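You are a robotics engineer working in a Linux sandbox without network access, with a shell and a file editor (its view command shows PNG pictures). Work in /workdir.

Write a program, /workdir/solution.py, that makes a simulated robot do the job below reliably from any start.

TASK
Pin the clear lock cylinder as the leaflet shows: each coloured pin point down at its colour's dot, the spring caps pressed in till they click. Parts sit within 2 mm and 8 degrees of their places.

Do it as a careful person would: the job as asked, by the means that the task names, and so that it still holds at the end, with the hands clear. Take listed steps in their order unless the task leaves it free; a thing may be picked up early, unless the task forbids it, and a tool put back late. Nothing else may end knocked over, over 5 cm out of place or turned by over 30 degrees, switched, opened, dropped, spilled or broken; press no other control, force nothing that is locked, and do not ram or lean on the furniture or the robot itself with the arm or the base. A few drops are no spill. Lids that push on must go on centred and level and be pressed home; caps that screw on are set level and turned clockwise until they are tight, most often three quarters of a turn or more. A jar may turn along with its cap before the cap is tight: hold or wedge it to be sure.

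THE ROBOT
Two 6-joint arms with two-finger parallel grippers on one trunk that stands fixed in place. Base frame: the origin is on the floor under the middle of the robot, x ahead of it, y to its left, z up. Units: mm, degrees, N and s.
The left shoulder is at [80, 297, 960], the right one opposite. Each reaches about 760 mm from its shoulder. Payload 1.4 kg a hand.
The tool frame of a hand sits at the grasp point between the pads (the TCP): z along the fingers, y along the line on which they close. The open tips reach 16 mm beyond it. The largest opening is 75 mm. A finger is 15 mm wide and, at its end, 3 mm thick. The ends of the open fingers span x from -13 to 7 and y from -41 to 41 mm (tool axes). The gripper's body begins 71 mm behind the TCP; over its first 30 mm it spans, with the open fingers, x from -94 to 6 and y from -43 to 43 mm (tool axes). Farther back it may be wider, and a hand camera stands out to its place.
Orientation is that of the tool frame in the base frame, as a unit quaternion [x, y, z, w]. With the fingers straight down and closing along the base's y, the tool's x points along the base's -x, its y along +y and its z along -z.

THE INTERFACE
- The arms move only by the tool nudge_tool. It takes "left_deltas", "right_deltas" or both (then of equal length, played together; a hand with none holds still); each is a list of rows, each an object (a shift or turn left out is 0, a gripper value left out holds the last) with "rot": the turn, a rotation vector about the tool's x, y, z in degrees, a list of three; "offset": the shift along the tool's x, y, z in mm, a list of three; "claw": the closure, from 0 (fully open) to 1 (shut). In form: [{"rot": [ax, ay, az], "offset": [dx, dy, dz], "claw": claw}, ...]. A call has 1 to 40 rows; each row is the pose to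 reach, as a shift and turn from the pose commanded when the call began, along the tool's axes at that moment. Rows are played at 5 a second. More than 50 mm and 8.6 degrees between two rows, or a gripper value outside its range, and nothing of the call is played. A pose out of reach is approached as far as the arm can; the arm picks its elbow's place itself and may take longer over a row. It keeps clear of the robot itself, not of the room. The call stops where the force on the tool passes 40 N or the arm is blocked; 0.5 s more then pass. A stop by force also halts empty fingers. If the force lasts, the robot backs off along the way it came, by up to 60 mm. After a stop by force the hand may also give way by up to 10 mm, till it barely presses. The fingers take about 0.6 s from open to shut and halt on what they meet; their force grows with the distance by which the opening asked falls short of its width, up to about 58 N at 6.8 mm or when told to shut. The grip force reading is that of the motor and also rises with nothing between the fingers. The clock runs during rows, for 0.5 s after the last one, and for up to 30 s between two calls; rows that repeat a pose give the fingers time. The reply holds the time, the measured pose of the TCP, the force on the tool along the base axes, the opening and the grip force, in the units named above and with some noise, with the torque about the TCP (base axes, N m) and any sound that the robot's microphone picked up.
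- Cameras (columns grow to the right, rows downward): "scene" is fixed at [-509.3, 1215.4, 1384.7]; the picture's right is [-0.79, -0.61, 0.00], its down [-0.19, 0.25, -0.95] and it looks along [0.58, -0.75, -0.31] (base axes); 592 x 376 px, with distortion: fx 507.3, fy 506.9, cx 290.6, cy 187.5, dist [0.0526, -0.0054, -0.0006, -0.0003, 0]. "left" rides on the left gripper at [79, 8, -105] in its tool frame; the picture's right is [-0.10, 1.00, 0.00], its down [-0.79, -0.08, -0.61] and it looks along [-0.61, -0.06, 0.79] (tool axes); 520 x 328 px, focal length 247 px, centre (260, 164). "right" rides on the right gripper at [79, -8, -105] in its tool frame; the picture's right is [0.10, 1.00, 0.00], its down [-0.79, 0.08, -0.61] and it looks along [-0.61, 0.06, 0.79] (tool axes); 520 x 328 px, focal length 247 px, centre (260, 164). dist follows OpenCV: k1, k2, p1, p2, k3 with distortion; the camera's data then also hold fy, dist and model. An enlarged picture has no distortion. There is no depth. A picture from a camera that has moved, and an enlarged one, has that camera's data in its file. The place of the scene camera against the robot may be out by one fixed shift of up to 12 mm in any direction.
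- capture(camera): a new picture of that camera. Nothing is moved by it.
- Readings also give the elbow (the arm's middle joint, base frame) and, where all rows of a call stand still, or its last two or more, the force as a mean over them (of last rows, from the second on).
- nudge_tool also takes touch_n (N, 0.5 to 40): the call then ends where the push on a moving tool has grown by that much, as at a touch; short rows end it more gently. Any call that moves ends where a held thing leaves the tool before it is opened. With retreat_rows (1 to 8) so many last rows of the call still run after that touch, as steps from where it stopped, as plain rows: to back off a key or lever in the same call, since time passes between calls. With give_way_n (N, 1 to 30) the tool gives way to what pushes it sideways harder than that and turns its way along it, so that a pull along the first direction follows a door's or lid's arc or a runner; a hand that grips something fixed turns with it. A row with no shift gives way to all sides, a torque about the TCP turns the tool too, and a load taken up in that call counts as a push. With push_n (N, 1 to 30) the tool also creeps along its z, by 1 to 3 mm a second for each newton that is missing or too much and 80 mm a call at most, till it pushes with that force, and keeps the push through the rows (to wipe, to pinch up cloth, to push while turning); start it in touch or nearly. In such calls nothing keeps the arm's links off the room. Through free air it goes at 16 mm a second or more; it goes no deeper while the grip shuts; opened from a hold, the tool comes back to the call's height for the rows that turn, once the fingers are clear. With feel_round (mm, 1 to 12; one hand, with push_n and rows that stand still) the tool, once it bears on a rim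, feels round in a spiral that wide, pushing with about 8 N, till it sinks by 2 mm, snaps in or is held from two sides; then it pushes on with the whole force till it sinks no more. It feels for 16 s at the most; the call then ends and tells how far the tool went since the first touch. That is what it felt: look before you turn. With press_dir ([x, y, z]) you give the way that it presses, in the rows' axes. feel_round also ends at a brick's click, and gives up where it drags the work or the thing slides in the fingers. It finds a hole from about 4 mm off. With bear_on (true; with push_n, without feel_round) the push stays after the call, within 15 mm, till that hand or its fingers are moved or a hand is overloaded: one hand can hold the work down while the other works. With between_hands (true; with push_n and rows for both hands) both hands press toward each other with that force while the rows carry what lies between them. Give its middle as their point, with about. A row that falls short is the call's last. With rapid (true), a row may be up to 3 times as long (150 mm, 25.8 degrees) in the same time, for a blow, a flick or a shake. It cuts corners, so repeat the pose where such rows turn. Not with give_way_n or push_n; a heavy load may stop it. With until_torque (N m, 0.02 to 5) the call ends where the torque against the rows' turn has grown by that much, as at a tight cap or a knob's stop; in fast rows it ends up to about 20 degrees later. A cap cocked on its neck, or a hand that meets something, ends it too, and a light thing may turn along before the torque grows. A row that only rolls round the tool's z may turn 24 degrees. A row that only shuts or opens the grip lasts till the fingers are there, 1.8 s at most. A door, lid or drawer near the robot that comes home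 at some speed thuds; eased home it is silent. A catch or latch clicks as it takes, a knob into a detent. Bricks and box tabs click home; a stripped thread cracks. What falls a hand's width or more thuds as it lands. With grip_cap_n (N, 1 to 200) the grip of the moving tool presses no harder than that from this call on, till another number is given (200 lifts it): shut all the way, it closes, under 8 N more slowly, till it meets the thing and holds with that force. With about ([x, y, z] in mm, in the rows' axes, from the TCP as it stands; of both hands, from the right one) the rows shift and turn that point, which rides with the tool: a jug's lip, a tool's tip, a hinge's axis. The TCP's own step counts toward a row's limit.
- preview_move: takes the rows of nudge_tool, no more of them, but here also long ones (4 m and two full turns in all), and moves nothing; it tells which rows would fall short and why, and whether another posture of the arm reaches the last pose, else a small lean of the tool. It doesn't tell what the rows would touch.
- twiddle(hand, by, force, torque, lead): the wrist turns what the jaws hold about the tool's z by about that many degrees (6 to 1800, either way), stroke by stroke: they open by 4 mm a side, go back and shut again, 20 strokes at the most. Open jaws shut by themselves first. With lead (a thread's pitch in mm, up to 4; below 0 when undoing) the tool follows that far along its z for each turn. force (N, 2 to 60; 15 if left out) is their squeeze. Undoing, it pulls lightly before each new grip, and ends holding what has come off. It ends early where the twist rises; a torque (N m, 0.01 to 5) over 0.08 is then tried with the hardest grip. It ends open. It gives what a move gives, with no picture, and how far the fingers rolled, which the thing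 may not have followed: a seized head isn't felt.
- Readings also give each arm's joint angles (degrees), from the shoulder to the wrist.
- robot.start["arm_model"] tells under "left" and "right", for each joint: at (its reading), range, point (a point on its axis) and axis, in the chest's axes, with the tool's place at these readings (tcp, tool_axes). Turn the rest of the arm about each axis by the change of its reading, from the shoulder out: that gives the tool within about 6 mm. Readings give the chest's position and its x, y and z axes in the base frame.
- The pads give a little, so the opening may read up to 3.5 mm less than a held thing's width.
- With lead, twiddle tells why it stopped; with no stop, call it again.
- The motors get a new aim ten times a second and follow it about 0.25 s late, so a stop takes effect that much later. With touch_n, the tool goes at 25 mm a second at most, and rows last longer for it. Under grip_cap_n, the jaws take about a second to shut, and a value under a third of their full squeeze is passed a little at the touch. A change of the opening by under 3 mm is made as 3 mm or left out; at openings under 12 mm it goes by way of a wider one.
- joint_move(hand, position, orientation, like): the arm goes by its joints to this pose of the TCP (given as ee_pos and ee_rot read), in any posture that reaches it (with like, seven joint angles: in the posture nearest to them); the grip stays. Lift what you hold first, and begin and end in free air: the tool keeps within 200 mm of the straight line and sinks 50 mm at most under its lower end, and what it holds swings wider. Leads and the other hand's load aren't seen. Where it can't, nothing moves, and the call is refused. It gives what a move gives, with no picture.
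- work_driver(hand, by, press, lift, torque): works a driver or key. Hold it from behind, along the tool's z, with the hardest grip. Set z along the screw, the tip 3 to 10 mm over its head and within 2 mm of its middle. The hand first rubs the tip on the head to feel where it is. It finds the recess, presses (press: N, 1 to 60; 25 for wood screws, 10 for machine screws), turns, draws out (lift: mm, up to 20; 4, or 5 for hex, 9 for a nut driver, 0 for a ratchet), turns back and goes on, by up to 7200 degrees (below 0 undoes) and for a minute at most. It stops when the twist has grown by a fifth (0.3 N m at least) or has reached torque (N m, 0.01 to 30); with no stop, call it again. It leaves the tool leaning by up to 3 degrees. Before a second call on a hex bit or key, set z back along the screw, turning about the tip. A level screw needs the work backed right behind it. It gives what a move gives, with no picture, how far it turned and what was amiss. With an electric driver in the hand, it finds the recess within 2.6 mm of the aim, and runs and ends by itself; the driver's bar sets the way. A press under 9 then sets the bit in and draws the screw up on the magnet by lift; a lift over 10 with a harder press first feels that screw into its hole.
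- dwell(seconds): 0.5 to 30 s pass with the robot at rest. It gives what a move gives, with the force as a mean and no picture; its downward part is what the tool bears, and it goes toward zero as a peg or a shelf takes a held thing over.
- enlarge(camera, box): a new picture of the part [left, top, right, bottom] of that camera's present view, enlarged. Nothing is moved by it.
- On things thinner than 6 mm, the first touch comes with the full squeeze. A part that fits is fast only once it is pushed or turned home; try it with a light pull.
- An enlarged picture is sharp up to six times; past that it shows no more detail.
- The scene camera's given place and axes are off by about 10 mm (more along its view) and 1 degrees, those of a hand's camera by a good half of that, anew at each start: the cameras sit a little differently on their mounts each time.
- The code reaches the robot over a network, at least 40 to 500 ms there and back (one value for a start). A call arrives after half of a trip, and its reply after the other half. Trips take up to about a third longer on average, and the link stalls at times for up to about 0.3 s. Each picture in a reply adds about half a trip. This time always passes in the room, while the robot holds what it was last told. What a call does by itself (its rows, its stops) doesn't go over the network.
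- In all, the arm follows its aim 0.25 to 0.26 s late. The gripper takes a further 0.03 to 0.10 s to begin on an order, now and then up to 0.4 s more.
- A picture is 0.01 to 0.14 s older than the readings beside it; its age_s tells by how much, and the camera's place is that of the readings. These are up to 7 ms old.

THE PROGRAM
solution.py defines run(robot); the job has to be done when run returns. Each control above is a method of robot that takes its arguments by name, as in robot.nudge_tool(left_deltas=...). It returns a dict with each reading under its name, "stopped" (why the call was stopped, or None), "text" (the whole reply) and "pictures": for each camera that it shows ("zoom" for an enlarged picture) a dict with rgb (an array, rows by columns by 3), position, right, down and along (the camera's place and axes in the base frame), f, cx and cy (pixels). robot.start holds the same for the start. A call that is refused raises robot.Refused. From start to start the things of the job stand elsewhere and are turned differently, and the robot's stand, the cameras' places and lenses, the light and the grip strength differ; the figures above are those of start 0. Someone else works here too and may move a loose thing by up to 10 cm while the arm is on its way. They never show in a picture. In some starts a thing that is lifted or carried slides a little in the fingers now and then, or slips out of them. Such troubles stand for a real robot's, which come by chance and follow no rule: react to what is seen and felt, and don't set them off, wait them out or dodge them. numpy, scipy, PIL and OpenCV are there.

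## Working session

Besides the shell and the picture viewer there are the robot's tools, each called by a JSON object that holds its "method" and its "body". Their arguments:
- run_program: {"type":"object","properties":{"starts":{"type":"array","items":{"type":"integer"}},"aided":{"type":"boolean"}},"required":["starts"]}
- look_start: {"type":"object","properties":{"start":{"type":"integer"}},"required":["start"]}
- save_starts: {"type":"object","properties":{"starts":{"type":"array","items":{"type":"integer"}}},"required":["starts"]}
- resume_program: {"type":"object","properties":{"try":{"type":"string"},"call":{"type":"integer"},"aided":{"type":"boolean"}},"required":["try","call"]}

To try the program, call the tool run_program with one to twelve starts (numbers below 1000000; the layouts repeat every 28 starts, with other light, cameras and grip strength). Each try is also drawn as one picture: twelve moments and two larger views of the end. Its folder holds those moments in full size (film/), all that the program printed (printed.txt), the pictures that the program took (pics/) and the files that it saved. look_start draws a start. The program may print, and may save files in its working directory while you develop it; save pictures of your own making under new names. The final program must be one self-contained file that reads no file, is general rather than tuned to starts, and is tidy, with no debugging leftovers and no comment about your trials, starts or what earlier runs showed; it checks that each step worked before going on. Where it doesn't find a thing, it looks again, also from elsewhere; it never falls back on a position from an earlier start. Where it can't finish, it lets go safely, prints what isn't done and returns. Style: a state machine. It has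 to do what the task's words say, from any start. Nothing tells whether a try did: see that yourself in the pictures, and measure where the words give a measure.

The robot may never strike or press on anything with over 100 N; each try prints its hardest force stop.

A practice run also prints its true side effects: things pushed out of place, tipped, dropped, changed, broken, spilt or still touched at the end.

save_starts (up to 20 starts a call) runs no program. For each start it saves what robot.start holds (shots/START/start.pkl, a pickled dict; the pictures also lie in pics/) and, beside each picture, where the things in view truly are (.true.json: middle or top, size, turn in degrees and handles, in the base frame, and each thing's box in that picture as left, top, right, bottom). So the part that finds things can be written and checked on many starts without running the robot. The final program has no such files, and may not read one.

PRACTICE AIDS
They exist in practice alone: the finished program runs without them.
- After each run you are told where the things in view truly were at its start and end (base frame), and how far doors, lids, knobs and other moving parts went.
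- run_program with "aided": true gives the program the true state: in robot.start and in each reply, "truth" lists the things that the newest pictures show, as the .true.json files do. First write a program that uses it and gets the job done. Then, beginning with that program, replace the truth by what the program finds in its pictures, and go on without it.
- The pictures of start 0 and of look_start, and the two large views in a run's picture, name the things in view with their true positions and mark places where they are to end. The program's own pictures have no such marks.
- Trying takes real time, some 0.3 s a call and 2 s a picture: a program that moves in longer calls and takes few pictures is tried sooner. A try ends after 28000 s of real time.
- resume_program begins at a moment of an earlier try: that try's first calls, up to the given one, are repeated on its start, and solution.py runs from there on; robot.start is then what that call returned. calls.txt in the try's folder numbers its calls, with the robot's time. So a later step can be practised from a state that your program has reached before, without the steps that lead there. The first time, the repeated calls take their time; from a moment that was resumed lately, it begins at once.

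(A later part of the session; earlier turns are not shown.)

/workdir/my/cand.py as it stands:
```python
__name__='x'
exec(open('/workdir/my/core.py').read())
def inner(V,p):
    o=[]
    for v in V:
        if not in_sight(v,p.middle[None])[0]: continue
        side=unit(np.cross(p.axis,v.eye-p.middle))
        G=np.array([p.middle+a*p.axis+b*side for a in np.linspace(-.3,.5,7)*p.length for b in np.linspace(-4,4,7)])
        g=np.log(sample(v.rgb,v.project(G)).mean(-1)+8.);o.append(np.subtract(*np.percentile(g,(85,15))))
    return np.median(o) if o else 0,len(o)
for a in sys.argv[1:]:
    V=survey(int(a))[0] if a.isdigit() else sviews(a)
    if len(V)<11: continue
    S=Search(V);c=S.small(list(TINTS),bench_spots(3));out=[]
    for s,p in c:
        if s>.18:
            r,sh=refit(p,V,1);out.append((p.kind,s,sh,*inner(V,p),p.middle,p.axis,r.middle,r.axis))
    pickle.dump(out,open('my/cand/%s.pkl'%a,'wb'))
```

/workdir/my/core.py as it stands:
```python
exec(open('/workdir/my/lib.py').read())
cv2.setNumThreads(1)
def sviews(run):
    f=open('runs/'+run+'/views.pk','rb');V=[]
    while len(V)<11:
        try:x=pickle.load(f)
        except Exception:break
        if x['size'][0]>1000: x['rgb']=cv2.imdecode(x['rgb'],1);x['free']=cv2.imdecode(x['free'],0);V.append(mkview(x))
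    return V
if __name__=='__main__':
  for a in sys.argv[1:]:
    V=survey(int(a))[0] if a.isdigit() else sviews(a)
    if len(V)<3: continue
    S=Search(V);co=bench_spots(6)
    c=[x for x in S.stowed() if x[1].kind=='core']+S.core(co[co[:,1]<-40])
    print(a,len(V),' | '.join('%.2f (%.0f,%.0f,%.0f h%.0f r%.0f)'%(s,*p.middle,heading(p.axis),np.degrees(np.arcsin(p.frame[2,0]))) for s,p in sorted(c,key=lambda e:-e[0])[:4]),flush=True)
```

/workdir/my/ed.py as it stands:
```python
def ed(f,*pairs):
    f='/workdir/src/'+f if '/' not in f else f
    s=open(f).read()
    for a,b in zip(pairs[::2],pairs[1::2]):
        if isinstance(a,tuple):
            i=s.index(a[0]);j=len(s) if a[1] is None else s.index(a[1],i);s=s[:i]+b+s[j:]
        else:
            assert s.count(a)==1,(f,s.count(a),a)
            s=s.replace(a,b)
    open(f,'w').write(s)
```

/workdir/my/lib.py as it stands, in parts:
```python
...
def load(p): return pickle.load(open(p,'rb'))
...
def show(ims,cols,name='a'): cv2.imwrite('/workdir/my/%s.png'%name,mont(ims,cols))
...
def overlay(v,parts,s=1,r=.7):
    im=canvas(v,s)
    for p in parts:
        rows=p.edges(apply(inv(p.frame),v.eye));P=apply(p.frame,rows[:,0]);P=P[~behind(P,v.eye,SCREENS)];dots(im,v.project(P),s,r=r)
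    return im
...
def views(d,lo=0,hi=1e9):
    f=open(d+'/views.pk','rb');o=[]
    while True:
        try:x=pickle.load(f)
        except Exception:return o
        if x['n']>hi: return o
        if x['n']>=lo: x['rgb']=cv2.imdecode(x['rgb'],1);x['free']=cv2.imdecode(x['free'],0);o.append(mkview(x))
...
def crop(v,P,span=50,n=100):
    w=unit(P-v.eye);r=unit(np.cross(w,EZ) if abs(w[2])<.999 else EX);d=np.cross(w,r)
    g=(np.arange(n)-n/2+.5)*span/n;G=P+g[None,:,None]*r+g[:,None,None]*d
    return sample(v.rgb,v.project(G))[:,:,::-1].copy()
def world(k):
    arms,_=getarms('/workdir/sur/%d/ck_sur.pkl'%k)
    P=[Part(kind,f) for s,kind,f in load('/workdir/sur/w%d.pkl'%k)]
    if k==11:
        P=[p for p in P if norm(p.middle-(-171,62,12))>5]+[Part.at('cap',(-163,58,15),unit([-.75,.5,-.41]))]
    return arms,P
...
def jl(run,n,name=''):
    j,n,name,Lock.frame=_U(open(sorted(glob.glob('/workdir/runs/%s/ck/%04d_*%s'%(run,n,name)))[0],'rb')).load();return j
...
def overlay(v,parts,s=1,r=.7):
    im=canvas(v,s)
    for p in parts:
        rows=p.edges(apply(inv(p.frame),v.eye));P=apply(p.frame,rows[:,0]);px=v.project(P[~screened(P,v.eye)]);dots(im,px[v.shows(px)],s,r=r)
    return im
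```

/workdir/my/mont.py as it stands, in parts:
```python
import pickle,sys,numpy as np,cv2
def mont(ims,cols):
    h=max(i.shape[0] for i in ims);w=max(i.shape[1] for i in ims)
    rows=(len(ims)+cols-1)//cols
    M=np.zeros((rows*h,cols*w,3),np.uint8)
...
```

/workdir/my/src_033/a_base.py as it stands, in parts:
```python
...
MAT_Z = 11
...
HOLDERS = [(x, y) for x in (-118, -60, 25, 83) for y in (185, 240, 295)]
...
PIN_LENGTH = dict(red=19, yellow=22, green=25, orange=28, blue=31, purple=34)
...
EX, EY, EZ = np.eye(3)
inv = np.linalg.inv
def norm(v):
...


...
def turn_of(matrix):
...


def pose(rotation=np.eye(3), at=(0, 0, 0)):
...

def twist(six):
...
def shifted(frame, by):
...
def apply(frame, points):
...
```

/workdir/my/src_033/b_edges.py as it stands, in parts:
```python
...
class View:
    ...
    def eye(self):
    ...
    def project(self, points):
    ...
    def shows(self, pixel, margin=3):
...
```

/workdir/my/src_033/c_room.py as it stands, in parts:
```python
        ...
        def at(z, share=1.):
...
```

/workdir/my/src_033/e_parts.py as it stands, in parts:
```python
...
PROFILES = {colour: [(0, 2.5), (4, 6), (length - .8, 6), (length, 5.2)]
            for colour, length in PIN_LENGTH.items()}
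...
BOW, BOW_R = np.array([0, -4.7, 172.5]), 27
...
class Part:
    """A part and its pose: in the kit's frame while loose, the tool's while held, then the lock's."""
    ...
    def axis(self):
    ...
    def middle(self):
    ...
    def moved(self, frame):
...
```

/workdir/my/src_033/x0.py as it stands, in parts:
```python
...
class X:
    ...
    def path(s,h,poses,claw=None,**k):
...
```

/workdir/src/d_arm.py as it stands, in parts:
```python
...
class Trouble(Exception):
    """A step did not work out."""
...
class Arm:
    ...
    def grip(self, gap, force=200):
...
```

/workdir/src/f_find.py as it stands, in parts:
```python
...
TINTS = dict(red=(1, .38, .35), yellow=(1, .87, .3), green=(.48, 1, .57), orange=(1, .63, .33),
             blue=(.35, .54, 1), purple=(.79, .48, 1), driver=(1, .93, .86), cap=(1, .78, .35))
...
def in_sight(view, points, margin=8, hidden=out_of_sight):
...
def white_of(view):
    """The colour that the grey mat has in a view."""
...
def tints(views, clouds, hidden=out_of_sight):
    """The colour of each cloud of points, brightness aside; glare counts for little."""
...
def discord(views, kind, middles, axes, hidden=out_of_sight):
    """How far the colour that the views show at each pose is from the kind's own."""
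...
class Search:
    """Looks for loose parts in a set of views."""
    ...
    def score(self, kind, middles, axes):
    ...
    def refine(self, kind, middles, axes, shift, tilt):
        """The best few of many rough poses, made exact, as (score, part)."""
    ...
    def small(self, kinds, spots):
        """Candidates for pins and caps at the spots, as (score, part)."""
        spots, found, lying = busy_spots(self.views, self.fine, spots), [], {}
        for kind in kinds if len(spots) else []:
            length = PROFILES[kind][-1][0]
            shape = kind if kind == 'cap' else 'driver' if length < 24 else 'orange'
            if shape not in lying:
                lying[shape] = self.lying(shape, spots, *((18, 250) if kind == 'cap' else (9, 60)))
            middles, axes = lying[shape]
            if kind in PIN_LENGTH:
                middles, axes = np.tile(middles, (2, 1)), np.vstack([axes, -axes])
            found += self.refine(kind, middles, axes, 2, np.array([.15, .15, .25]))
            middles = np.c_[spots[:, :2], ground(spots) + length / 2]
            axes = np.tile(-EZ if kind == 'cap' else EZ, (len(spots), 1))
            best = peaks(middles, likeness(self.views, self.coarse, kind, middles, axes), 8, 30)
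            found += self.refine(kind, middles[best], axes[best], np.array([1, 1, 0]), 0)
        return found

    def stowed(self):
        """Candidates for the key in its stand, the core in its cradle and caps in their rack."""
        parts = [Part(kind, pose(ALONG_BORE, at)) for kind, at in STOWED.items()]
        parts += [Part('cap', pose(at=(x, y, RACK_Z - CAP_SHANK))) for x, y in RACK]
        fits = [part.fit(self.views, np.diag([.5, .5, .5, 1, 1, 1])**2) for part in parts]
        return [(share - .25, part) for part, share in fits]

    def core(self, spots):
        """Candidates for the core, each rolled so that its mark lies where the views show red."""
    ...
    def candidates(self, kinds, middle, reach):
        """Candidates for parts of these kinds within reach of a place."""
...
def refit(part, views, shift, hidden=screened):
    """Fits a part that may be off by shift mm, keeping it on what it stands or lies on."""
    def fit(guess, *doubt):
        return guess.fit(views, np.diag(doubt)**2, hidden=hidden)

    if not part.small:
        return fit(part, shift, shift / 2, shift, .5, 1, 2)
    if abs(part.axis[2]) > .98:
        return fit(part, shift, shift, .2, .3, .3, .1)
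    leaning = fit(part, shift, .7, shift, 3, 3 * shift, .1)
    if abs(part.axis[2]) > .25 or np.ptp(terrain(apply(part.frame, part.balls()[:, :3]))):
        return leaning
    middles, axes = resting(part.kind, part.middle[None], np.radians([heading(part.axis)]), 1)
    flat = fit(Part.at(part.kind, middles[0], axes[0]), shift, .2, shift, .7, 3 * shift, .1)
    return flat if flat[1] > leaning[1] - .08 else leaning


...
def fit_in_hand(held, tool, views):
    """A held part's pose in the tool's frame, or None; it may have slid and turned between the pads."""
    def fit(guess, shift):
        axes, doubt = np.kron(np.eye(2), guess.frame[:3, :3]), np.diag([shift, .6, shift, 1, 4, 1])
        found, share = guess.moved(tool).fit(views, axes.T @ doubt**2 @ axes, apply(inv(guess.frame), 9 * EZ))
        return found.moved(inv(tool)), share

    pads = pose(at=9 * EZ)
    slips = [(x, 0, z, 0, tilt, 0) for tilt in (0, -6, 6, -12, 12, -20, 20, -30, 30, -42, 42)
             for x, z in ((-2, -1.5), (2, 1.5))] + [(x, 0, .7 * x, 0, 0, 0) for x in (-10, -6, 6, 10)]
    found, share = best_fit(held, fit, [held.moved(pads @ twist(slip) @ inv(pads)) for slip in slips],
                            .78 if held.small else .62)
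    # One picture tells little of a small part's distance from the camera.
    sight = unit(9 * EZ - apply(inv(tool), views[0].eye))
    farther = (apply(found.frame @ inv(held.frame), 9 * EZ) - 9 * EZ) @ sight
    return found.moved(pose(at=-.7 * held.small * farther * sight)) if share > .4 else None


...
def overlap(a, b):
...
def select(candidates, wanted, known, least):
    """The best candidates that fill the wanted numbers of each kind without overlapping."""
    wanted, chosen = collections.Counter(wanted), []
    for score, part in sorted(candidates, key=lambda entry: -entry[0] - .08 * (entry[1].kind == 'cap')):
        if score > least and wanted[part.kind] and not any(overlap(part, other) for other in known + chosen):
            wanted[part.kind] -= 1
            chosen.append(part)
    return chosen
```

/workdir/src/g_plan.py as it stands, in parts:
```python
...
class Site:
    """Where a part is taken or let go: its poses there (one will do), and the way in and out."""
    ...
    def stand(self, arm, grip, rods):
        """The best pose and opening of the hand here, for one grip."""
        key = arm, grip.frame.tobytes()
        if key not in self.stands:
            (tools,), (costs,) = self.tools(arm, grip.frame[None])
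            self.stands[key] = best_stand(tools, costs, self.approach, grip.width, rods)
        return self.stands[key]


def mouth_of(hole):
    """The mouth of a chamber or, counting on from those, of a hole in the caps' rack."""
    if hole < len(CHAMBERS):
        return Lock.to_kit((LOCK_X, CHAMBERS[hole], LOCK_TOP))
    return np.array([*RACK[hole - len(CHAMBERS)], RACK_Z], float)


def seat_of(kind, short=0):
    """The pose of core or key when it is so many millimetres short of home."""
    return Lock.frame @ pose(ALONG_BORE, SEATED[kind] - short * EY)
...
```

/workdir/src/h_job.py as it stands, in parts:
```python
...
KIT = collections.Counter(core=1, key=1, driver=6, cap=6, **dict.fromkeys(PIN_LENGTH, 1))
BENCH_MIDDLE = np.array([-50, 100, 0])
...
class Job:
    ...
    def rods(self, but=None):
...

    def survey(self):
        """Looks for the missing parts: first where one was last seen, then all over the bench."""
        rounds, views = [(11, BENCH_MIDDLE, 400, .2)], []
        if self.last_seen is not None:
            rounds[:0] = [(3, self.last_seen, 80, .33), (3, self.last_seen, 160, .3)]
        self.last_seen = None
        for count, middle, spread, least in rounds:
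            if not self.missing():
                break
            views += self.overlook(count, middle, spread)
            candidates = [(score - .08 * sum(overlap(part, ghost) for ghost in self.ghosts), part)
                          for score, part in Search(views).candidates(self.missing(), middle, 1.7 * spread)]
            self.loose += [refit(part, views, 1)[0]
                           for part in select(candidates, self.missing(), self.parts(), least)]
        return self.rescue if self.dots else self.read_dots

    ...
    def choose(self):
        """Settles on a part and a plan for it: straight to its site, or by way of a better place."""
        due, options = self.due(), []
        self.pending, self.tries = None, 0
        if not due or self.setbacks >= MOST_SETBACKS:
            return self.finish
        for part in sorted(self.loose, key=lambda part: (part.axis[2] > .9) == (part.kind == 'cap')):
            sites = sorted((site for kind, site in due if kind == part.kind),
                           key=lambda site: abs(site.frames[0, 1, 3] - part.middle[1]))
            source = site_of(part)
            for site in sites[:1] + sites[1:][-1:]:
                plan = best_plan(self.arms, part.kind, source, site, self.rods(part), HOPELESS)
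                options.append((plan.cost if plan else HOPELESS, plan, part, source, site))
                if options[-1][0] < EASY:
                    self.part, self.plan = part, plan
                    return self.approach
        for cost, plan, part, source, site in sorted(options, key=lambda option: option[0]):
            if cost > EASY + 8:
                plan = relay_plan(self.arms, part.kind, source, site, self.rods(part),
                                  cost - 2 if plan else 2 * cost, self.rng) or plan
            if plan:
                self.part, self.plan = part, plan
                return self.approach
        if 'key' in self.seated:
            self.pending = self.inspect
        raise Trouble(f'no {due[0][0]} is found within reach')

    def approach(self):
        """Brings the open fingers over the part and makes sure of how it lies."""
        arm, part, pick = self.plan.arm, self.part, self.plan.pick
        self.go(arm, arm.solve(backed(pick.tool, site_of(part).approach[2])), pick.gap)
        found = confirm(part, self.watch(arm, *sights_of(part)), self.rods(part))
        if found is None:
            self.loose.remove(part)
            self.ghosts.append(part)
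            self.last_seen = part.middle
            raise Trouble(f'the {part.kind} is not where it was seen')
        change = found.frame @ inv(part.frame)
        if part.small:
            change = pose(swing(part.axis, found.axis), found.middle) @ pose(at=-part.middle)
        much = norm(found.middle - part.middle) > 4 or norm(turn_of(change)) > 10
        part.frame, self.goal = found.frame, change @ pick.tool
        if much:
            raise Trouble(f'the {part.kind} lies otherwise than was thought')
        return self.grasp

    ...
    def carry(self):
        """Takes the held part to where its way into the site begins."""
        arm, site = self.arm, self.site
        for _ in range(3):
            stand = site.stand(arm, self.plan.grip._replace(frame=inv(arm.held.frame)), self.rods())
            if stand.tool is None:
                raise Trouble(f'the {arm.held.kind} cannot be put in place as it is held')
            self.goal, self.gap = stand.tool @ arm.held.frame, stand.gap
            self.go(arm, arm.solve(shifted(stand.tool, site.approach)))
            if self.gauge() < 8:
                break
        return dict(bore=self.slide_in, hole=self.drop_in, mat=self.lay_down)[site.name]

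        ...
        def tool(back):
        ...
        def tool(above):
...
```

```bash
cd /workdir; export OMP_NUM_THREADS=1 OPENBLAS_NUM_THREADS=1; python3 - <<'E'
exec(open('my/ed.py').read())
ed('f_find.py',"""        axes, doubt = np.kron(np.eye(2), guess.frame[:3, :3]), np.diag([shift, .6, shift, 1, 4, 1])
""","""        rock = shift if held.kind == 'key' else 1
        axes, doubt = np.kron(np.eye(2), guess.frame[:3, :3]), np.diag([shift, .6, shift, rock, 4, rock])
""",
"""    found, share = best_fit(held, fit, [held.moved(pads @ twist(slip) @ inv(pads)) for slip in slips],
                            .78 if held.small else .62)
""","""    guesses = [held.moved(pads @ twist(slip) @ inv(pads)) for slip in slips]
    if held.kind == 'key':
        # Once off its shoulder, the key is pinched across its round bow.
        bow = pose(at=-apply(held.frame, BOW))
        guesses += [held.moved(twist(slip) @ bow)
                    for slip in np.random.default_rng(0).normal((0, 0, 13, 0, 0, 0), (3, 0, 3, 4, 7, 4), (40, 6))]
    found, share = best_fit(held, fit, guesses, .78 if held.small else .62)
""")
E
cat > my/t.py <<'E'
exec(open('/workdir/my/lib.py').read())
run='036_start53';ims=[]
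h0=jl(run,192,'carry').arm.held
for n in (196,200,204):
    j=jl(run,n,'recover');V=views('runs/'+run,n-1,n);t=time.time()
    _b=best_fit
    def best_fit(*a):
        r=_b(*a);print(r[1]);return r
    p=fit_in_hand(h0,j.arm.tool(),V);best_fit=_b
    if p: print(apply(p.frame,BOW),turn_of(p.frame@inv(h0.frame)),time.time()-t)
    if n==196: ims+=[overlay(v,[(p or h0).moved(j.arm.tool())]) for v in V]
show(ims,2)
E
python3 my/t.py; ls my/cand | wc -l
```

```text
0.9320075464912633
[ 7.58  0.19 21.61] [ 4.43 -0.28 -2.43] 3.7488980293273926
0.5220091352612838
[ 6.58  0.16 22.05] [ 1.69 10.59 -1.06] 4.24228572845459
0.9162151876877761
[ 7.88  0.25 21.21] [ 4.48 -0.7  -2.56] 4.247084617614746
6
```

View /workdir/my/a.png

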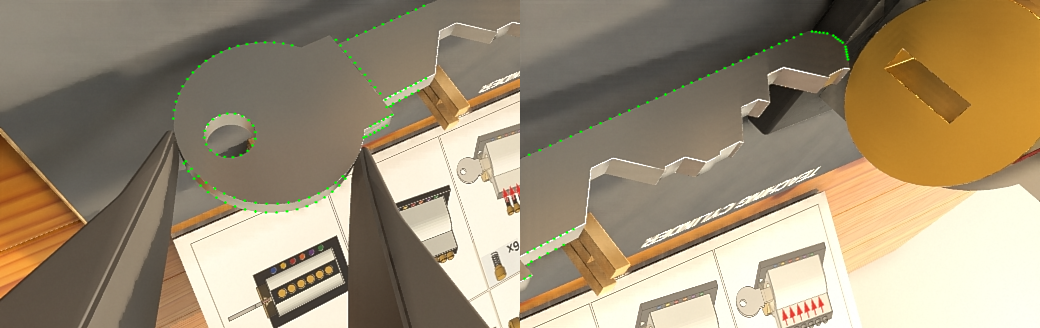

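```bash
cd /workdir; export OMP_NUM_THREADS=1 OPENBLAS_NUM_THREADS=1; python3 - <<'E'
exec(open('my/ed.py').read())
ed('f_find.py',"(0, 0, 13, 0, 0, 0), (3, 0, 3, 4, 7, 4), (40, 6)","(4, 0, 17, 0, 0, 0), (3, 0, 4, 3, 5, 3), (40, 6)")
ed('g_plan.py','''        return self.stands[key]

''','''        return self.stands[key]

    def release(self, arm, grip, rods):
        """The stand for letting go; a little above the mat where the fingertips would touch it first."""
        for height in (0, 2, 4, 7, 12) if self.name == 'mat' else (0,):
            raised = Site(self.name, shifted(self.frames, height * EZ), self.approach, self.costs)
            stand = raised.stand(arm, grip, rods)
            if stand.tool is not None:
                return stand
        raise Trouble(f'the {arm.held.kind} cannot be put in place as it is held')

''')
ed('h_job.py','''            stand = site.stand(arm, self.plan.grip._replace(frame=inv(arm.held.frame)), self.rods())
            if stand.tool is None:
                raise Trouble(f'the {arm.held.kind} cannot be put in place as it is held')
''','''            stand = site.release(arm, self.plan.grip._replace(frame=inv(arm.held.frame)), self.rods())
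''')
E
python3 my/t.py; sleep 480; ls my/cand | wc -l
```

```text
0.9320864015725266
[ 7.48  0.16 21.74] [ 4.43 -0.13 -2.38] 3.7601208686828613
0.9122535976692695
[ 7.52  0.17 21.69] [ 4.45 -0.17 -2.38] 3.9305918216705322
0.9152053011027675
[ 7.59  0.19 21.59] [ 4.48 -0.24 -2.39] 4.034088134765625
28
```

```bash
cd /workdir; for i in $(seq 56); do pgrep -f my/cand.py >/dev/null || break; sleep 10; done; ls my/cand | wc -l; cat my/o1.txt my/o2.txt
```

```text
48
```

```bash
cd /workdir; export OMP_NUM_THREADS=1 OPENBLAS_NUM_THREADS=1; cat > my/cs.py <<'E'
exec(open('/workdir/my/lib.py').read())
D={}
for f in sorted(glob.glob('my/cand/*.pkl')):
    a=os.path.basename(f)[:-4];k=int(a.split('start')[-1])%28
    D[a]=(load(f),[p for p in world(k)[1] if p.small])
def true(r,W): return any(p.kind==r[0] and norm(p.middle-r[7])<4 and (abs(p.axis@r[8]) if r[0]!='cap' else p.axis@r[8])>.9 for p in W)
for name,fn in dict(old=lambda r:r[1]+.08*(r[0]=='cap'),a=lambda r:r[1]+.5*r[2]+.1*(r[0]=='cap'),b=lambda r:r[1]+r[2]+.2*(r[0]=='cap'),c=lambda r:r[1]+r[2]+.3*(r[0]=='cap'),d=lambda r:r[1]+r[2]+.3*(r[0]=='cap')+(r[0]in('driver','cap'))*(min(r[3],.3)-.3)).items():
    bad=[];TS=[];FS=[]
    for a,(C,W) in D.items():
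        want=collections.Counter(KIT);ch=[];C=sorted(C,key=fn)[::-1]
        for r in C:
            p=Part.at(r[0],r[7],r[8])
            if any(overlap(p,o) for o in ch): continue
            if want[r[0]]:
                want[r[0]]-=1;ch.append(p)
                if true(r,W): TS.append((fn(r),a,r))
                else: bad.append('%s:%s%s'%(a[-7:],r[0],r[7].round()))
            else: FS.append((fn(r),a,r))
    print(name,len(TS),len(bad),bad[:9])
    if name in'd':
        for t,L in(('T',sorted(TS,key=lambda e:e[0])[:14]),('F',sorted(FS,key=lambda e:-e[0])[:14])):
            for s,a,r in L: print('  ',t,'%.2f'%s,a,r[0],np.array(r[1:5]),r[7].round(),r[8].round(1))
        for k in('driver','cap','red','purple'): print(k,np.percentile([r[1:4] for s,a,r in TS if r[0]==k],(1,10,50),0).T.ravel())
E
python3 my/cs.py
```

```text
old 692 135 ['0:cap[-66. 345.  18.]', '0:cap[  2. 340.  15.]', '0:cap[-57. 346.  12.]', '0:cap[-162. -470.    8.]', '0:cap[ 97. 347.   7.]', 'start33:cap[  1. 341.  16.]', 'start33:cap[132. 341.  12.]', 'start35:cap[ 106. -307.   14.]', 'start35:cap[104. 346.   7.]']
a 701 126 ['0:cap[-66. 345.  18.]', '0:cap[  2. 340.  15.]', '0:cap[-57. 346.  12.]', '0:cap[ 97. 347.   7.]', '0:cap[-162. -470.    8.]', 'start33:cap[109. 341.  13.]', 'start33:cap[  1. 341.  16.]', 'start35:driver[-218.   85.    6.]', 'start35:cap[ 106. -307.   14.]']
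b 700 127 ['0:cap[-66. 345.  18.]', '0:cap[-57. 346.  12.]', '0:cap[  2. 340.  15.]', '0:cap[ 97. 347.   7.]', '0:cap[-162. -470.    8.]', 'start33:cap[109. 341.  13.]', 'start33:cap[  1. 341.  16.]', 'start35:driver[-218.   85.    6.]', 'start35:driver[-219.   71.    6.]']
c 700 127 ['0:cap[-66. 345.  18.]', '0:cap[-57. 346.  12.]', '0:cap[  2. 340.  15.]', '0:cap[ 97. 347.   7.]', '0:cap[-162. -470.    8.]', 'start33:cap[109. 341.  13.]', 'start33:cap[  1. 341.  16.]', 'start35:driver[-218.   85.    6.]', 'start35:driver[-219.   71.    6.]']
d 701 126 ['0:cap[-162. -470.    8.]', '0:cap[-66. 345.  18.]', '0:cap[ 19. 171.  20.]', '0:cap[ 97. 347.   7.]', '0:cap[-57. 346.  12.]', 'start33:cap[109. 341.  13.]', 'start33:cap[  1. 341.  16.]', 'start35:driver[-218.   85.    6.]', 'start35:cap[ 106. -307.   14.]']
   T 0.87 035_start33 driver [0.55 0.61 0.01 5.  ] [ 29. 162.  21.] [ 0. -0.  1.]
   T 0.88 035_start33 driver [0.37 0.75 0.06 5.  ] [ 83. 185.  21.] [-0.  0.  1.]
   T 0.93 036_start54 driver [0.3  0.63 0.53 3.  ] [ 25. 240.  21.] [ 0. -0.  1.]
   T 0.94 036_start47 driver [0.35 0.59 1.18 5.  ] [ 43. 225.  21.] [ 0. -0.  1.]
   T 0.95 036_start84 driver [0.38 0.57 0.61 4.  ] [123. 298.  21.] [-0. -0.  1.]
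   T 0.96 036_start65 driver [0.34 0.62 0.62 2.  ] [123. 204.  21.] [-0. -0.  1.]
   T 0.97 036_start58 driver [0.44 0.63 0.2  6.  ] [-10. 166.  21.] [-0. -0.  1.]
   T 0.98 036_start84 driver [0.39 0.59 0.72 5.  ] [ 83. 155.  21.] [ 0. -0.  1.]
   T 0.98 036_start65 driver [0.45 0.53 0.57 6.  ] [ -2. 250.  21.] [-0. -0.  1.]
   T 0.98 036_start84 driver [0.37 0.67 0.24 5.  ] [ 25. 240.  21.] [0. 0. 1.]
   T 0.99 036_start54 driver [0.29 0.7  0.46 5.  ] [ 83. 185.  21.] [ 0. -0.  1.]
   T 0.99 036_start84 driver [0.42 0.58 0.54 6.  ] [ 16. 203.  21.] [-0.  0.  1.]
   T 1.00 036_start47 driver [0.28 0.72 0.7  6.  ] [ 83. 240.  21.] [-0. -0.  1.]
   T 1.00 036_start65 red [0.44 0.56 1.13 5.  ] [-120.  387.   10.] [-0.  0.  1.]
   F 1.10 035_start35 driver [0.31 0.84 0.24 1.  ] [-219.   71.    6.] [ 1.  0. -0.]
   F 1.10 035_start35 driver [0.37 0.73 0.88 4.  ] [ 30. 221.  21.] [ 0. -0.  1.]
   F 1.05 035_start35 driver [0.31 0.84 0.2  1.  ] [-219.   71.    6.] [-1. -0.  0.]
   F 0.97 3 driver [0.29 0.69 0.71 4.  ] [128. -13.  17.] [ 0. -1. -0.]
   F 0.96 22 driver [0.28 0.68 0.71 2.  ] [128. -18.  17.] [-0.  1. -0.]
   F 0.95 0 orange [0.25 0.7  0.11 1.  ] [ -20. -462.    6.] [-1.   0.2 -0. ]
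   F 0.94 27 driver [0.27 0.67 0.73 5.  ] [128. -13.  17.] [ 0.  1. -0.]
   F 0.93 036_start53 driver [0.27 0.66 0.61 2.  ] [128. -13.  16.] [ 0. -1.  0.]
   F 0.92 26 driver [0.29 0.63 0.71 5.  ] [129. -13.  15.] [ 0.  1. -0.]
   F 0.92 036_start65 yellow [0.34 0.58 0.19 2.  ] [-132. -265.   17.] [ 0. -1. -0.]
   F 0.91 035_start43 driver [0.26 0.66 0.67 5.  ] [127.  -6.  17.] [0. 1. 0.]
   F 0.91 035_start43 driver [0.26 0.66 0.73 5.  ] [127.  -6.  17.] [-0. -1.  0.]
   F 0.91 036_start53 driver [0.37 0.54 0.73 2.  ] [-146. -240.   17.] [-0.9  0.   0.4]
   F 0.91 036_start65 driver [0.33 0.58 0.36 2.  ] [-213. -230.    6.] [0. 1. 0.]
driver [0.3  0.34 0.43 0.57 0.67 0.78 0.2  0.42 0.74]
cap [0.31 0.34 0.42 0.62 0.7  0.78 0.44 0.55 0.81]
red [0.35 0.42 0.48 0.63 0.72 0.79 0.02 0.05 0.46]
purple [0.41 0.45 0.5  0.64 0.73 0.81 0.13 0.22 0.6 ]
```

```bash
cd /workdir; export OMP_NUM_THREADS=1 OPENBLAS_NUM_THREADS=1; cat > my/cs.py <<'E'
exec(open('/workdir/my/lib.py').read())
D={}
for f in sorted(glob.glob('my/cand/*.pkl')):
    a=os.path.basename(f)[:-4];k=int(a.split('start')[-1])%28
    D[a]=(load(f),world(k)[1])
def true(r,W): return any(p.kind==r[0] and norm(p.middle-r[7])<4 and (abs(p.axis@r[8]) if r[0]!='cap' else p.axis@r[8])>.9 for p in W)
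sh=lambda r,k:r[2]*r[4]/(r[4]+k)
for name,fn in dict(old=lambda r:r[1]+.08*(r[0]=='cap'),a=lambda r:r[1]+.5*r[2]+.1*(r[0]=='cap'),b=lambda r:r[1]+r[2]+.16*(r[0]=='cap'),c=lambda r:r[1]+sh(r,.7)+.16*(r[0]=='cap'),e=lambda r:r[1]+sh(r,.3)+.16*(r[0]=='cap'),d=lambda r:r[1]+.6*sh(r,.4)+.12*(r[0]=='cap')+.06*(r[8][2]>.98)).items():
    bad=[];TS=[];FS=[];MG=[]
    for a,(C,W) in D.items():
        ch=[p for p in W if not p.small or p.kind=='cap' and p.axis[2]>.9];want=KIT-collections.Counter(p.kind for p in ch);C=sorted(C,key=fn)[::-1];last={}
        for r in C:
            p=Part.at(r[0],r[7],r[8])
            if any(overlap(p,o) for o in ch): continue
            if want[r[0]]:
                want[r[0]]-=1;ch.append(p);last[r[0]]=fn(r)
                if true(r,W): TS.append((fn(r),a,r))
                else: bad.append('%s:%s%s'%(a[-7:],r[0],r[7].round()))
            else:
                FS.append((fn(r),a,r))
                if r[0] in last: MG.append(1-fn(r)/last.pop(r[0]))
    print(name,len(TS),len(bad),bad[:9],np.sort(MG)[[0,2,5,10,20]])
    if name=='d':
        for t,L in(('T',sorted(TS,key=lambda e:e[0])[:8]),('F',sorted(FS,key=lambda e:-e[0])[:8])):
            for s,a,r in L: print('  ',t,'%.2f'%s,a,r[0],np.array(r[1:5]),r[7].round(),r[8].round(1))
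        print('lying',np.sort([s-.12*(r[0]=='cap') for s,a,r in TS if abs(r[8][2])<.9])[:60:3])
E
python3 my/cs.py
```

```text
old 691 14 ['start39:driver[101. 254.  21.]', 'start43:driver[-118.  241.   21.]', 'start47:driver[-212.   94.    8.]', 'start47:driver[-213.  -22.    6.]', 'start53:driver[-119.  240.   21.]', 'start53:yellow[  -1. -345.    6.]', 'start54:cap[-150.  100.   30.]', 'start54:cap[-147.  -58.   38.]', 'start54:driver[  99. -219.   17.]'] [0.   0.01 0.02 0.06 0.12]
a 701 4 ['start35:driver[-218.   85.    6.]', 'start39:driver[101. 254.  21.]', 'start53:yellow[-149. -292.   17.]', '11:driver[101. 254.  21.]'] [0.   0.05 0.1  0.19 0.24]
b 700 5 ['start35:driver[-218.   85.    6.]', 'start35:driver[-219.   71.    6.]', 'start39:driver[101. 254.  21.]', 'start53:yellow[-149. -292.   17.]', '11:driver[101. 254.  21.]'] [0.01 0.06 0.1  0.18 0.25]
c 702 3 ['start39:driver[101. 254.  21.]', 'start53:yellow[-149. -292.   17.]', '11:driver[101. 254.  21.]'] [0.05 0.11 0.13 0.17 0.28]
e 702 3 ['start39:driver[101. 254.  21.]', 'start53:yellow[-149. -292.   17.]', '11:driver[101. 254.  21.]'] [0.03 0.06 0.12 0.17 0.29]
d 702 3 ['start39:driver[101. 254.  21.]', 'start53:yellow[-149. -292.   17.]', '11:driver[101. 254.  21.]'] [0.05 0.08 0.14 0.24 0.3 ]
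   T 0.67 0 red [0.31 0.72 0.31 2.  ] [-77. 366.   6.] [-0.1 -1.  -0. ]
   T 0.67 036_start54 cap [0.24 0.63 0.62 2.  ] [-190.   60.    7.] [-0.4 -0.9  0.1]
   T 0.69 036_start54 driver [0.3  0.63 0.53 3.  ] [ 25. 240.  21.] [ 0. -0.  1.]
   T 0.71 15 cap [0.33 0.51 0.86 2.  ] [-183.   48.    7.] [-0.4 -0.9  0.1]
   T 0.71 036_start65 driver [0.34 0.62 0.62 2.  ] [123. 204.  21.] [-0. -0.  1.]
   T 0.73 036_start54 cap [0.32 0.68 0.96 1.  ] [-146.  114.   18.] [-0.3 -0.9  0.1]
   T 0.74 036_start54 driver [0.29 0.7  0.46 5.  ] [ 83. 185.  21.] [ 0. -0.  1.]
   T 0.74 036_start47 driver [0.35 0.59 1.18 5.  ] [ 43. 225.  21.] [ 0. -0.  1.]
   F 0.74 036_start53 driver [0.39 0.54 0.07 3.  ] [-119.  240.   21.] [-0. -0.  1.]
   F 0.72 035_start35 driver [0.35 0.86 0.23 1.  ] [-218.   85.    6.] [ 1. -0. -0.]
   F 0.72 035_start35 driver [0.35 0.85 0.19 1.  ] [-218.   85.    6.] [-1. -0.  0.]
   F 0.67 035_start35 driver [0.31 0.84 0.24 1.  ] [-219.   71.    6.] [ 1.  0. -0.]
   F 0.67 035_start35 driver [0.31 0.84 0.2  1.  ] [-219.   71.    6.] [-1. -0.  0.]
   F 0.66 3 driver [0.29 0.69 0.71 4.  ] [128. -13.  17.] [ 0. -1. -0.]
   F 0.65 036_start65 driver [0.38 0.37 0.88 6.  ] [-61. 185.  21.] [-0. -0.  1.]
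   F 0.65 27 driver [0.27 0.67 0.73 5.  ] [128. -13.  17.] [ 0.  1. -0.]
lying [0.55 0.63 0.67 0.7  0.73 0.74 0.75 0.76 0.77 0.77 0.78 0.78 0.78 0.79 0.79 0.8  0.8  0.81 0.81 0.82]
```

```bash
cd /workdir; export OMP_NUM_THREADS=1 OPENBLAS_NUM_THREADS=1; python3 - <<'E'
exec(open('my/ed.py').read())
ed('f_find.py',
"""            found += self.refine(kind, middles[best], axes[best], np.array([1, 1, 0]), 0)
        return found
""","""            found += self.refine(kind, middles[best], axes[best], np.array([1, 1, 0]), 0)
            middles = np.array([(x, y, MAT_Z + length / 2) for x, y in HOLDERS])
            found += self.refine(kind, middles, np.tile(EZ, (len(middles), 1)), 0, 0)
        return [self.vetted(score, part) for score, part in found if score > .19]

    def vetted(self, score, part):
        \"\"\"A candidate fitted edge by edge; the share of its edges that are found counts toward its score.\"\"\"
        views = [view for view in self.views if in_sight(view, part.middle[None])[0]]
        part, share = refit(part, views, 1)
        return score / 2 + .3 * share * len(views) / (len(views) + .4) + .03 * (part.axis[2] > .98), part
""",
"    if abs(part.axis[2]) > .25 or np.ptp","    if abs(part.axis[2]) > .45 or np.ptp",
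"-entry[0] - .08 * (entry[1].kind == 'cap')","-entry[0] - .06 * (entry[1].kind == 'cap')")
ed('h_job.py',"""        if self.last_seen is not None:
            rounds[:0] = [(3, self.last_seen, 80, .33), (3, self.last_seen, 160, .3)]
""","""        if self.last_seen is not None and len(self.ghosts) < 2:
            rounds[:0] = [(3, self.last_seen, 80, .37), (3, self.last_seen, 160, .35)]
""",
"""        if 'key' in self.seated:
            self.pending = self.inspect
        raise Trouble(f'no {due""","""        for part in {option[2] for option in options}:
            self.forget(part)
        if 'key' in self.seated:
            self.pending = self.inspect
        raise Trouble(f'no {due""",
"""            self.loose.remove(part)
            self.ghosts.append(part)
""","""            self.forget(part)
""",
"""    def survey(self):""","""    def forget(self, part):
        \"\"\"Has a part looked for anew, doubting what was taken for it.\"\"\"
        self.loose.remove(part)
        self.ghosts.append(part)

    def survey(self):""")
E
cat > my/t.py <<'E'
__name__='x'
exec(open('/workdir/my/core.py').read())
for a in sys.argv[1:]:
    V=sviews(a);t=time.time();S=Search(V);c=S.candidates(KIT,BENCH_MIDDLE,680);P=select(c,KIT,[],.2)
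    W=world(int(a.split('start')[-1])%28)[1]
    print(a,'%.0fs'%(time.time()-t),len(c),' '.join('%s%d%s'%(p.kind[:3],100*s,'' if any(w.kind==p.kind and norm(w.middle-p.middle)<4 for w in W) else '!'+str(p.middle.round())) for s,p in sorted(c,key=lambda e:-e[0]) if p in P))
    print('   next',[(p.kind,round(s,2),p.middle.round().tolist()) for s,p in sorted(c,key=lambda e:-e[0]) if not any(overlap(p,o) for o in P)][:3])
    if '53' in a:
        Q=np.array([-118,240,22.]);print([(p.kind,round(s,2),p.axis[2].round(1)) for s,p in c if norm(p.middle-Q)<6],discord(V,'yellow',Q[None],EZ[None]),tints(V,Q+4*EZ+np.random.uniform(-2.5,2.5,(1,16,3))),[white_of(v) for v in V[:4]])
        show([crop(v,Q,50,130) for v in V if v.shows(v.project(Q[None]),8)[0]],6)
E
python3 my/t.py 036_start53 036_start54 035_start35 > my/o1.txt & python3 my/t.py 036_start79 036_start47 036_start84; wait; cat my/o1.txt
```

```text
036_start79 47s 95 cap56 key54 cap52 blu52 dri51 pur50 yel50 red49 dri48 dri47 cap47 cor46 gre46 cap44 dri44 dri43 ora43 dri42 cap42 cap34
   next [('driver', np.float64(0.3), [-92.0, -253.0, 17.0]), ('yellow', np.float64(0.29), [-94.0, -253.0, 17.0]), ('driver', np.float64(0.27), [129.0, 3.0, 15.0])]
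036_start47 45s 101 key55 cap54 ora46 red46 cap46 dri44 blu44 pur43 dri42 cap42 yel41 gre41 dri41 dri39 cap39 cor38 dri37 dri37 cap33
   next [('driver', np.float64(0.32), [-212.0, 93.0, 6.0]), ('driver', np.float64(0.32), [-212.0, 93.0, 6.0]), ('driver', np.float64(0.3), [-213.0, -22.0, 6.0])]
036_start84 42s 79 cap61 cap53 blu48 yel48 gre47 pur46 dri46 key46 ora46 cap45 cap45 cap45 red41 dri40 dri39 dri39 dri38 dri37 cor36![ -87. -462.   18.] cap28
   next [('driver', np.float64(0.23), [-60.0, 295.0, 21.0]), ('driver', np.float64(0.23), [-60.0, 295.0, 21.0]), ('driver', np.float64(0.23), [-118.0, 185.0, 21.0])]
036_start53 46s 104 cap63 cap55 blu52 key51 cap51 cap49 dri49 dri48 dri46 dri46 gre46 pur45 cap44 cor44 red44 ora43 dri42 dri41 cap38 yel32
   next [('driver', np.float64(0.36), [-145.0, -240.0, 19.0]), ('orange', np.float64(0.31), [4.0, 354.0, 9.0]), ('orange', np.float64(0.3), [-76.0, -158.0, 25.0])]
[('driver', np.float64(0.37), np.float64(1.0)), ('driver', np.float64(0.34), np.float64(1.0)), ('yellow', np.float64(0.33), np.float64(1.0))] [0.13] [[1.   0.99 0.83]] [array([1.  , 0.98, 0.85]), array([1.  , 0.98, 0.87]), array([1.  , 0.98, 0.86]), array([1.  , 0.98, 0.87])]
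036_start54 43s 101 cap60 blu49 red46 yel45 dri44 pur43 dri43 ora42 cap39 dri38 key38 gre38 dri37 cap37 dri36 cor34 dri33 cap33 cap31 cap27
   next [('driver', np.float64(0.28), [-118.0, 184.0, 21.0]), ('driver', np.float64(0.28), [-153.0, -290.0, 17.0]), ('driver', np.float64(0.27), [-153.0, -291.0, 17.0])]
035_start35 38s 97 cap54 cap53 blu52 ora51 key50 pur49 red48 dri48 yel48 dri47 gre46 dri45 cap44 dri44 dri43 dri40 cap40 cor35 cap31 cap31
   next [('driver', np.float64(0.36), [-218.0, 85.0, 6.0]), ('driver', np.float64(0.34), [-219.0, 71.0, 6.0]), ('driver', np.float64(0.33), [-219.0, 71.0, 6.0])]
```

View /workdir/my/a.png

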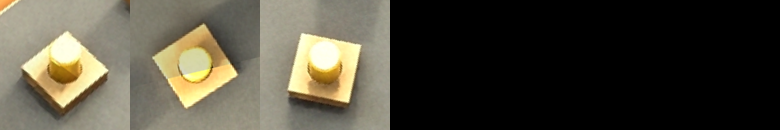

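```bash
cd /workdir; export OMP_NUM_THREADS=1 OPENBLAS_NUM_THREADS=1; cat > my/t.py <<'E'
__name__='x'
exec(open('/workdir/my/core.py').read())
def disc2(views, kind, middles, axes, hidden=out_of_sight):
    cloud = np.random.default_rng(0).uniform(-2.5, 2.5, (24, 3))
    along = PROFILES[kind][-1][0] / 2 - np.linspace(6, 13, len(cloud))[:, None]
    seen = 1 - tints(views, middles[:, None] + along * axes[:, None] + cloud, hidden)
    wanted = 1 - np.array(TINTS[kind])
    depth = np.clip(seen @ wanted / (wanted @ wanted), *((0, 2.5) if kind == 'driver' else (.5, 1.4)))
    return norm(seen - depth[:, None] * wanted)
O=collections.defaultdict(list)
for a in [os.path.basename(f)[:-4] for f in sorted(glob.glob('my/cand/*.pkl'))]:
    V=survey(int(a))[0] if a.isdigit() else sviews(a)
    for p in world(int(a.split('start')[-1])%28)[1]:
        if p.small:
            top=p.tip+p.length*p.axis
            O[p.kind].append([x for f in(discord,disc2) for x in (f(V,p.kind,p.middle[None],p.axis[None])[0],min(f(V,k,(top-PIN_LENGTH[k]/2*p.axis)[None],p.axis[None])[0] for k in PIN_LENGTH if k!=p.kind))])
for k,o in O.items():
    o=np.sort(o,0);print(k,'old own',o[-4:,0],'other',o[:3,1],'| new own',o[-4:,2],'other',o[:3,3])
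E
python3 my/t.py
```

```text
cap old own [0.31 0.31 0.34 0.34] other [0. 0. 0.] | new own [0.22 0.28 0.34 0.34] other [0. 0. 0.]
green old own [0.03 0.03 0.03 0.04] other [0.43 0.47 0.47] | new own [0.06 0.06 0.07 0.07] other [0.44 0.47 0.48]
blue old own [0.02 0.02 0.04 0.04] other [0.33 0.36 0.38] | new own [0.02 0.02 0.04 0.04] other [0.34 0.34 0.37]
yellow old own [0.07 0.07 0.07 0.16] other [0.11 0.14 0.14] | new own [0.07 0.09 0.09 0.1 ] other [0.12 0.14 0.15]
purple old own [0.03 0.03 0.04 0.05] other [0.24 0.27 0.27] | new own [0.04 0.04 0.04 0.05] other [0.26 0.27 0.28]
driver old own [0.03 0.04 0.05 0.06] other [0.01 0.01 0.01] | new own [0.18 0.18 0.19 0.21] other [0.01 0.01 0.01]
orange old own [0.05 0.06 0.07 0.12] other [0.06 0.09 0.09] | new own [0.05 0.05 0.06 0.07] other [0.09 0.09 0.1 ]
red old own [0.07 0.07 0.07 0.07] other [0.13 0.16 0.17] | new own [0.08 0.08 0.09 0.09] other [0.14 0.16 0.16]
```

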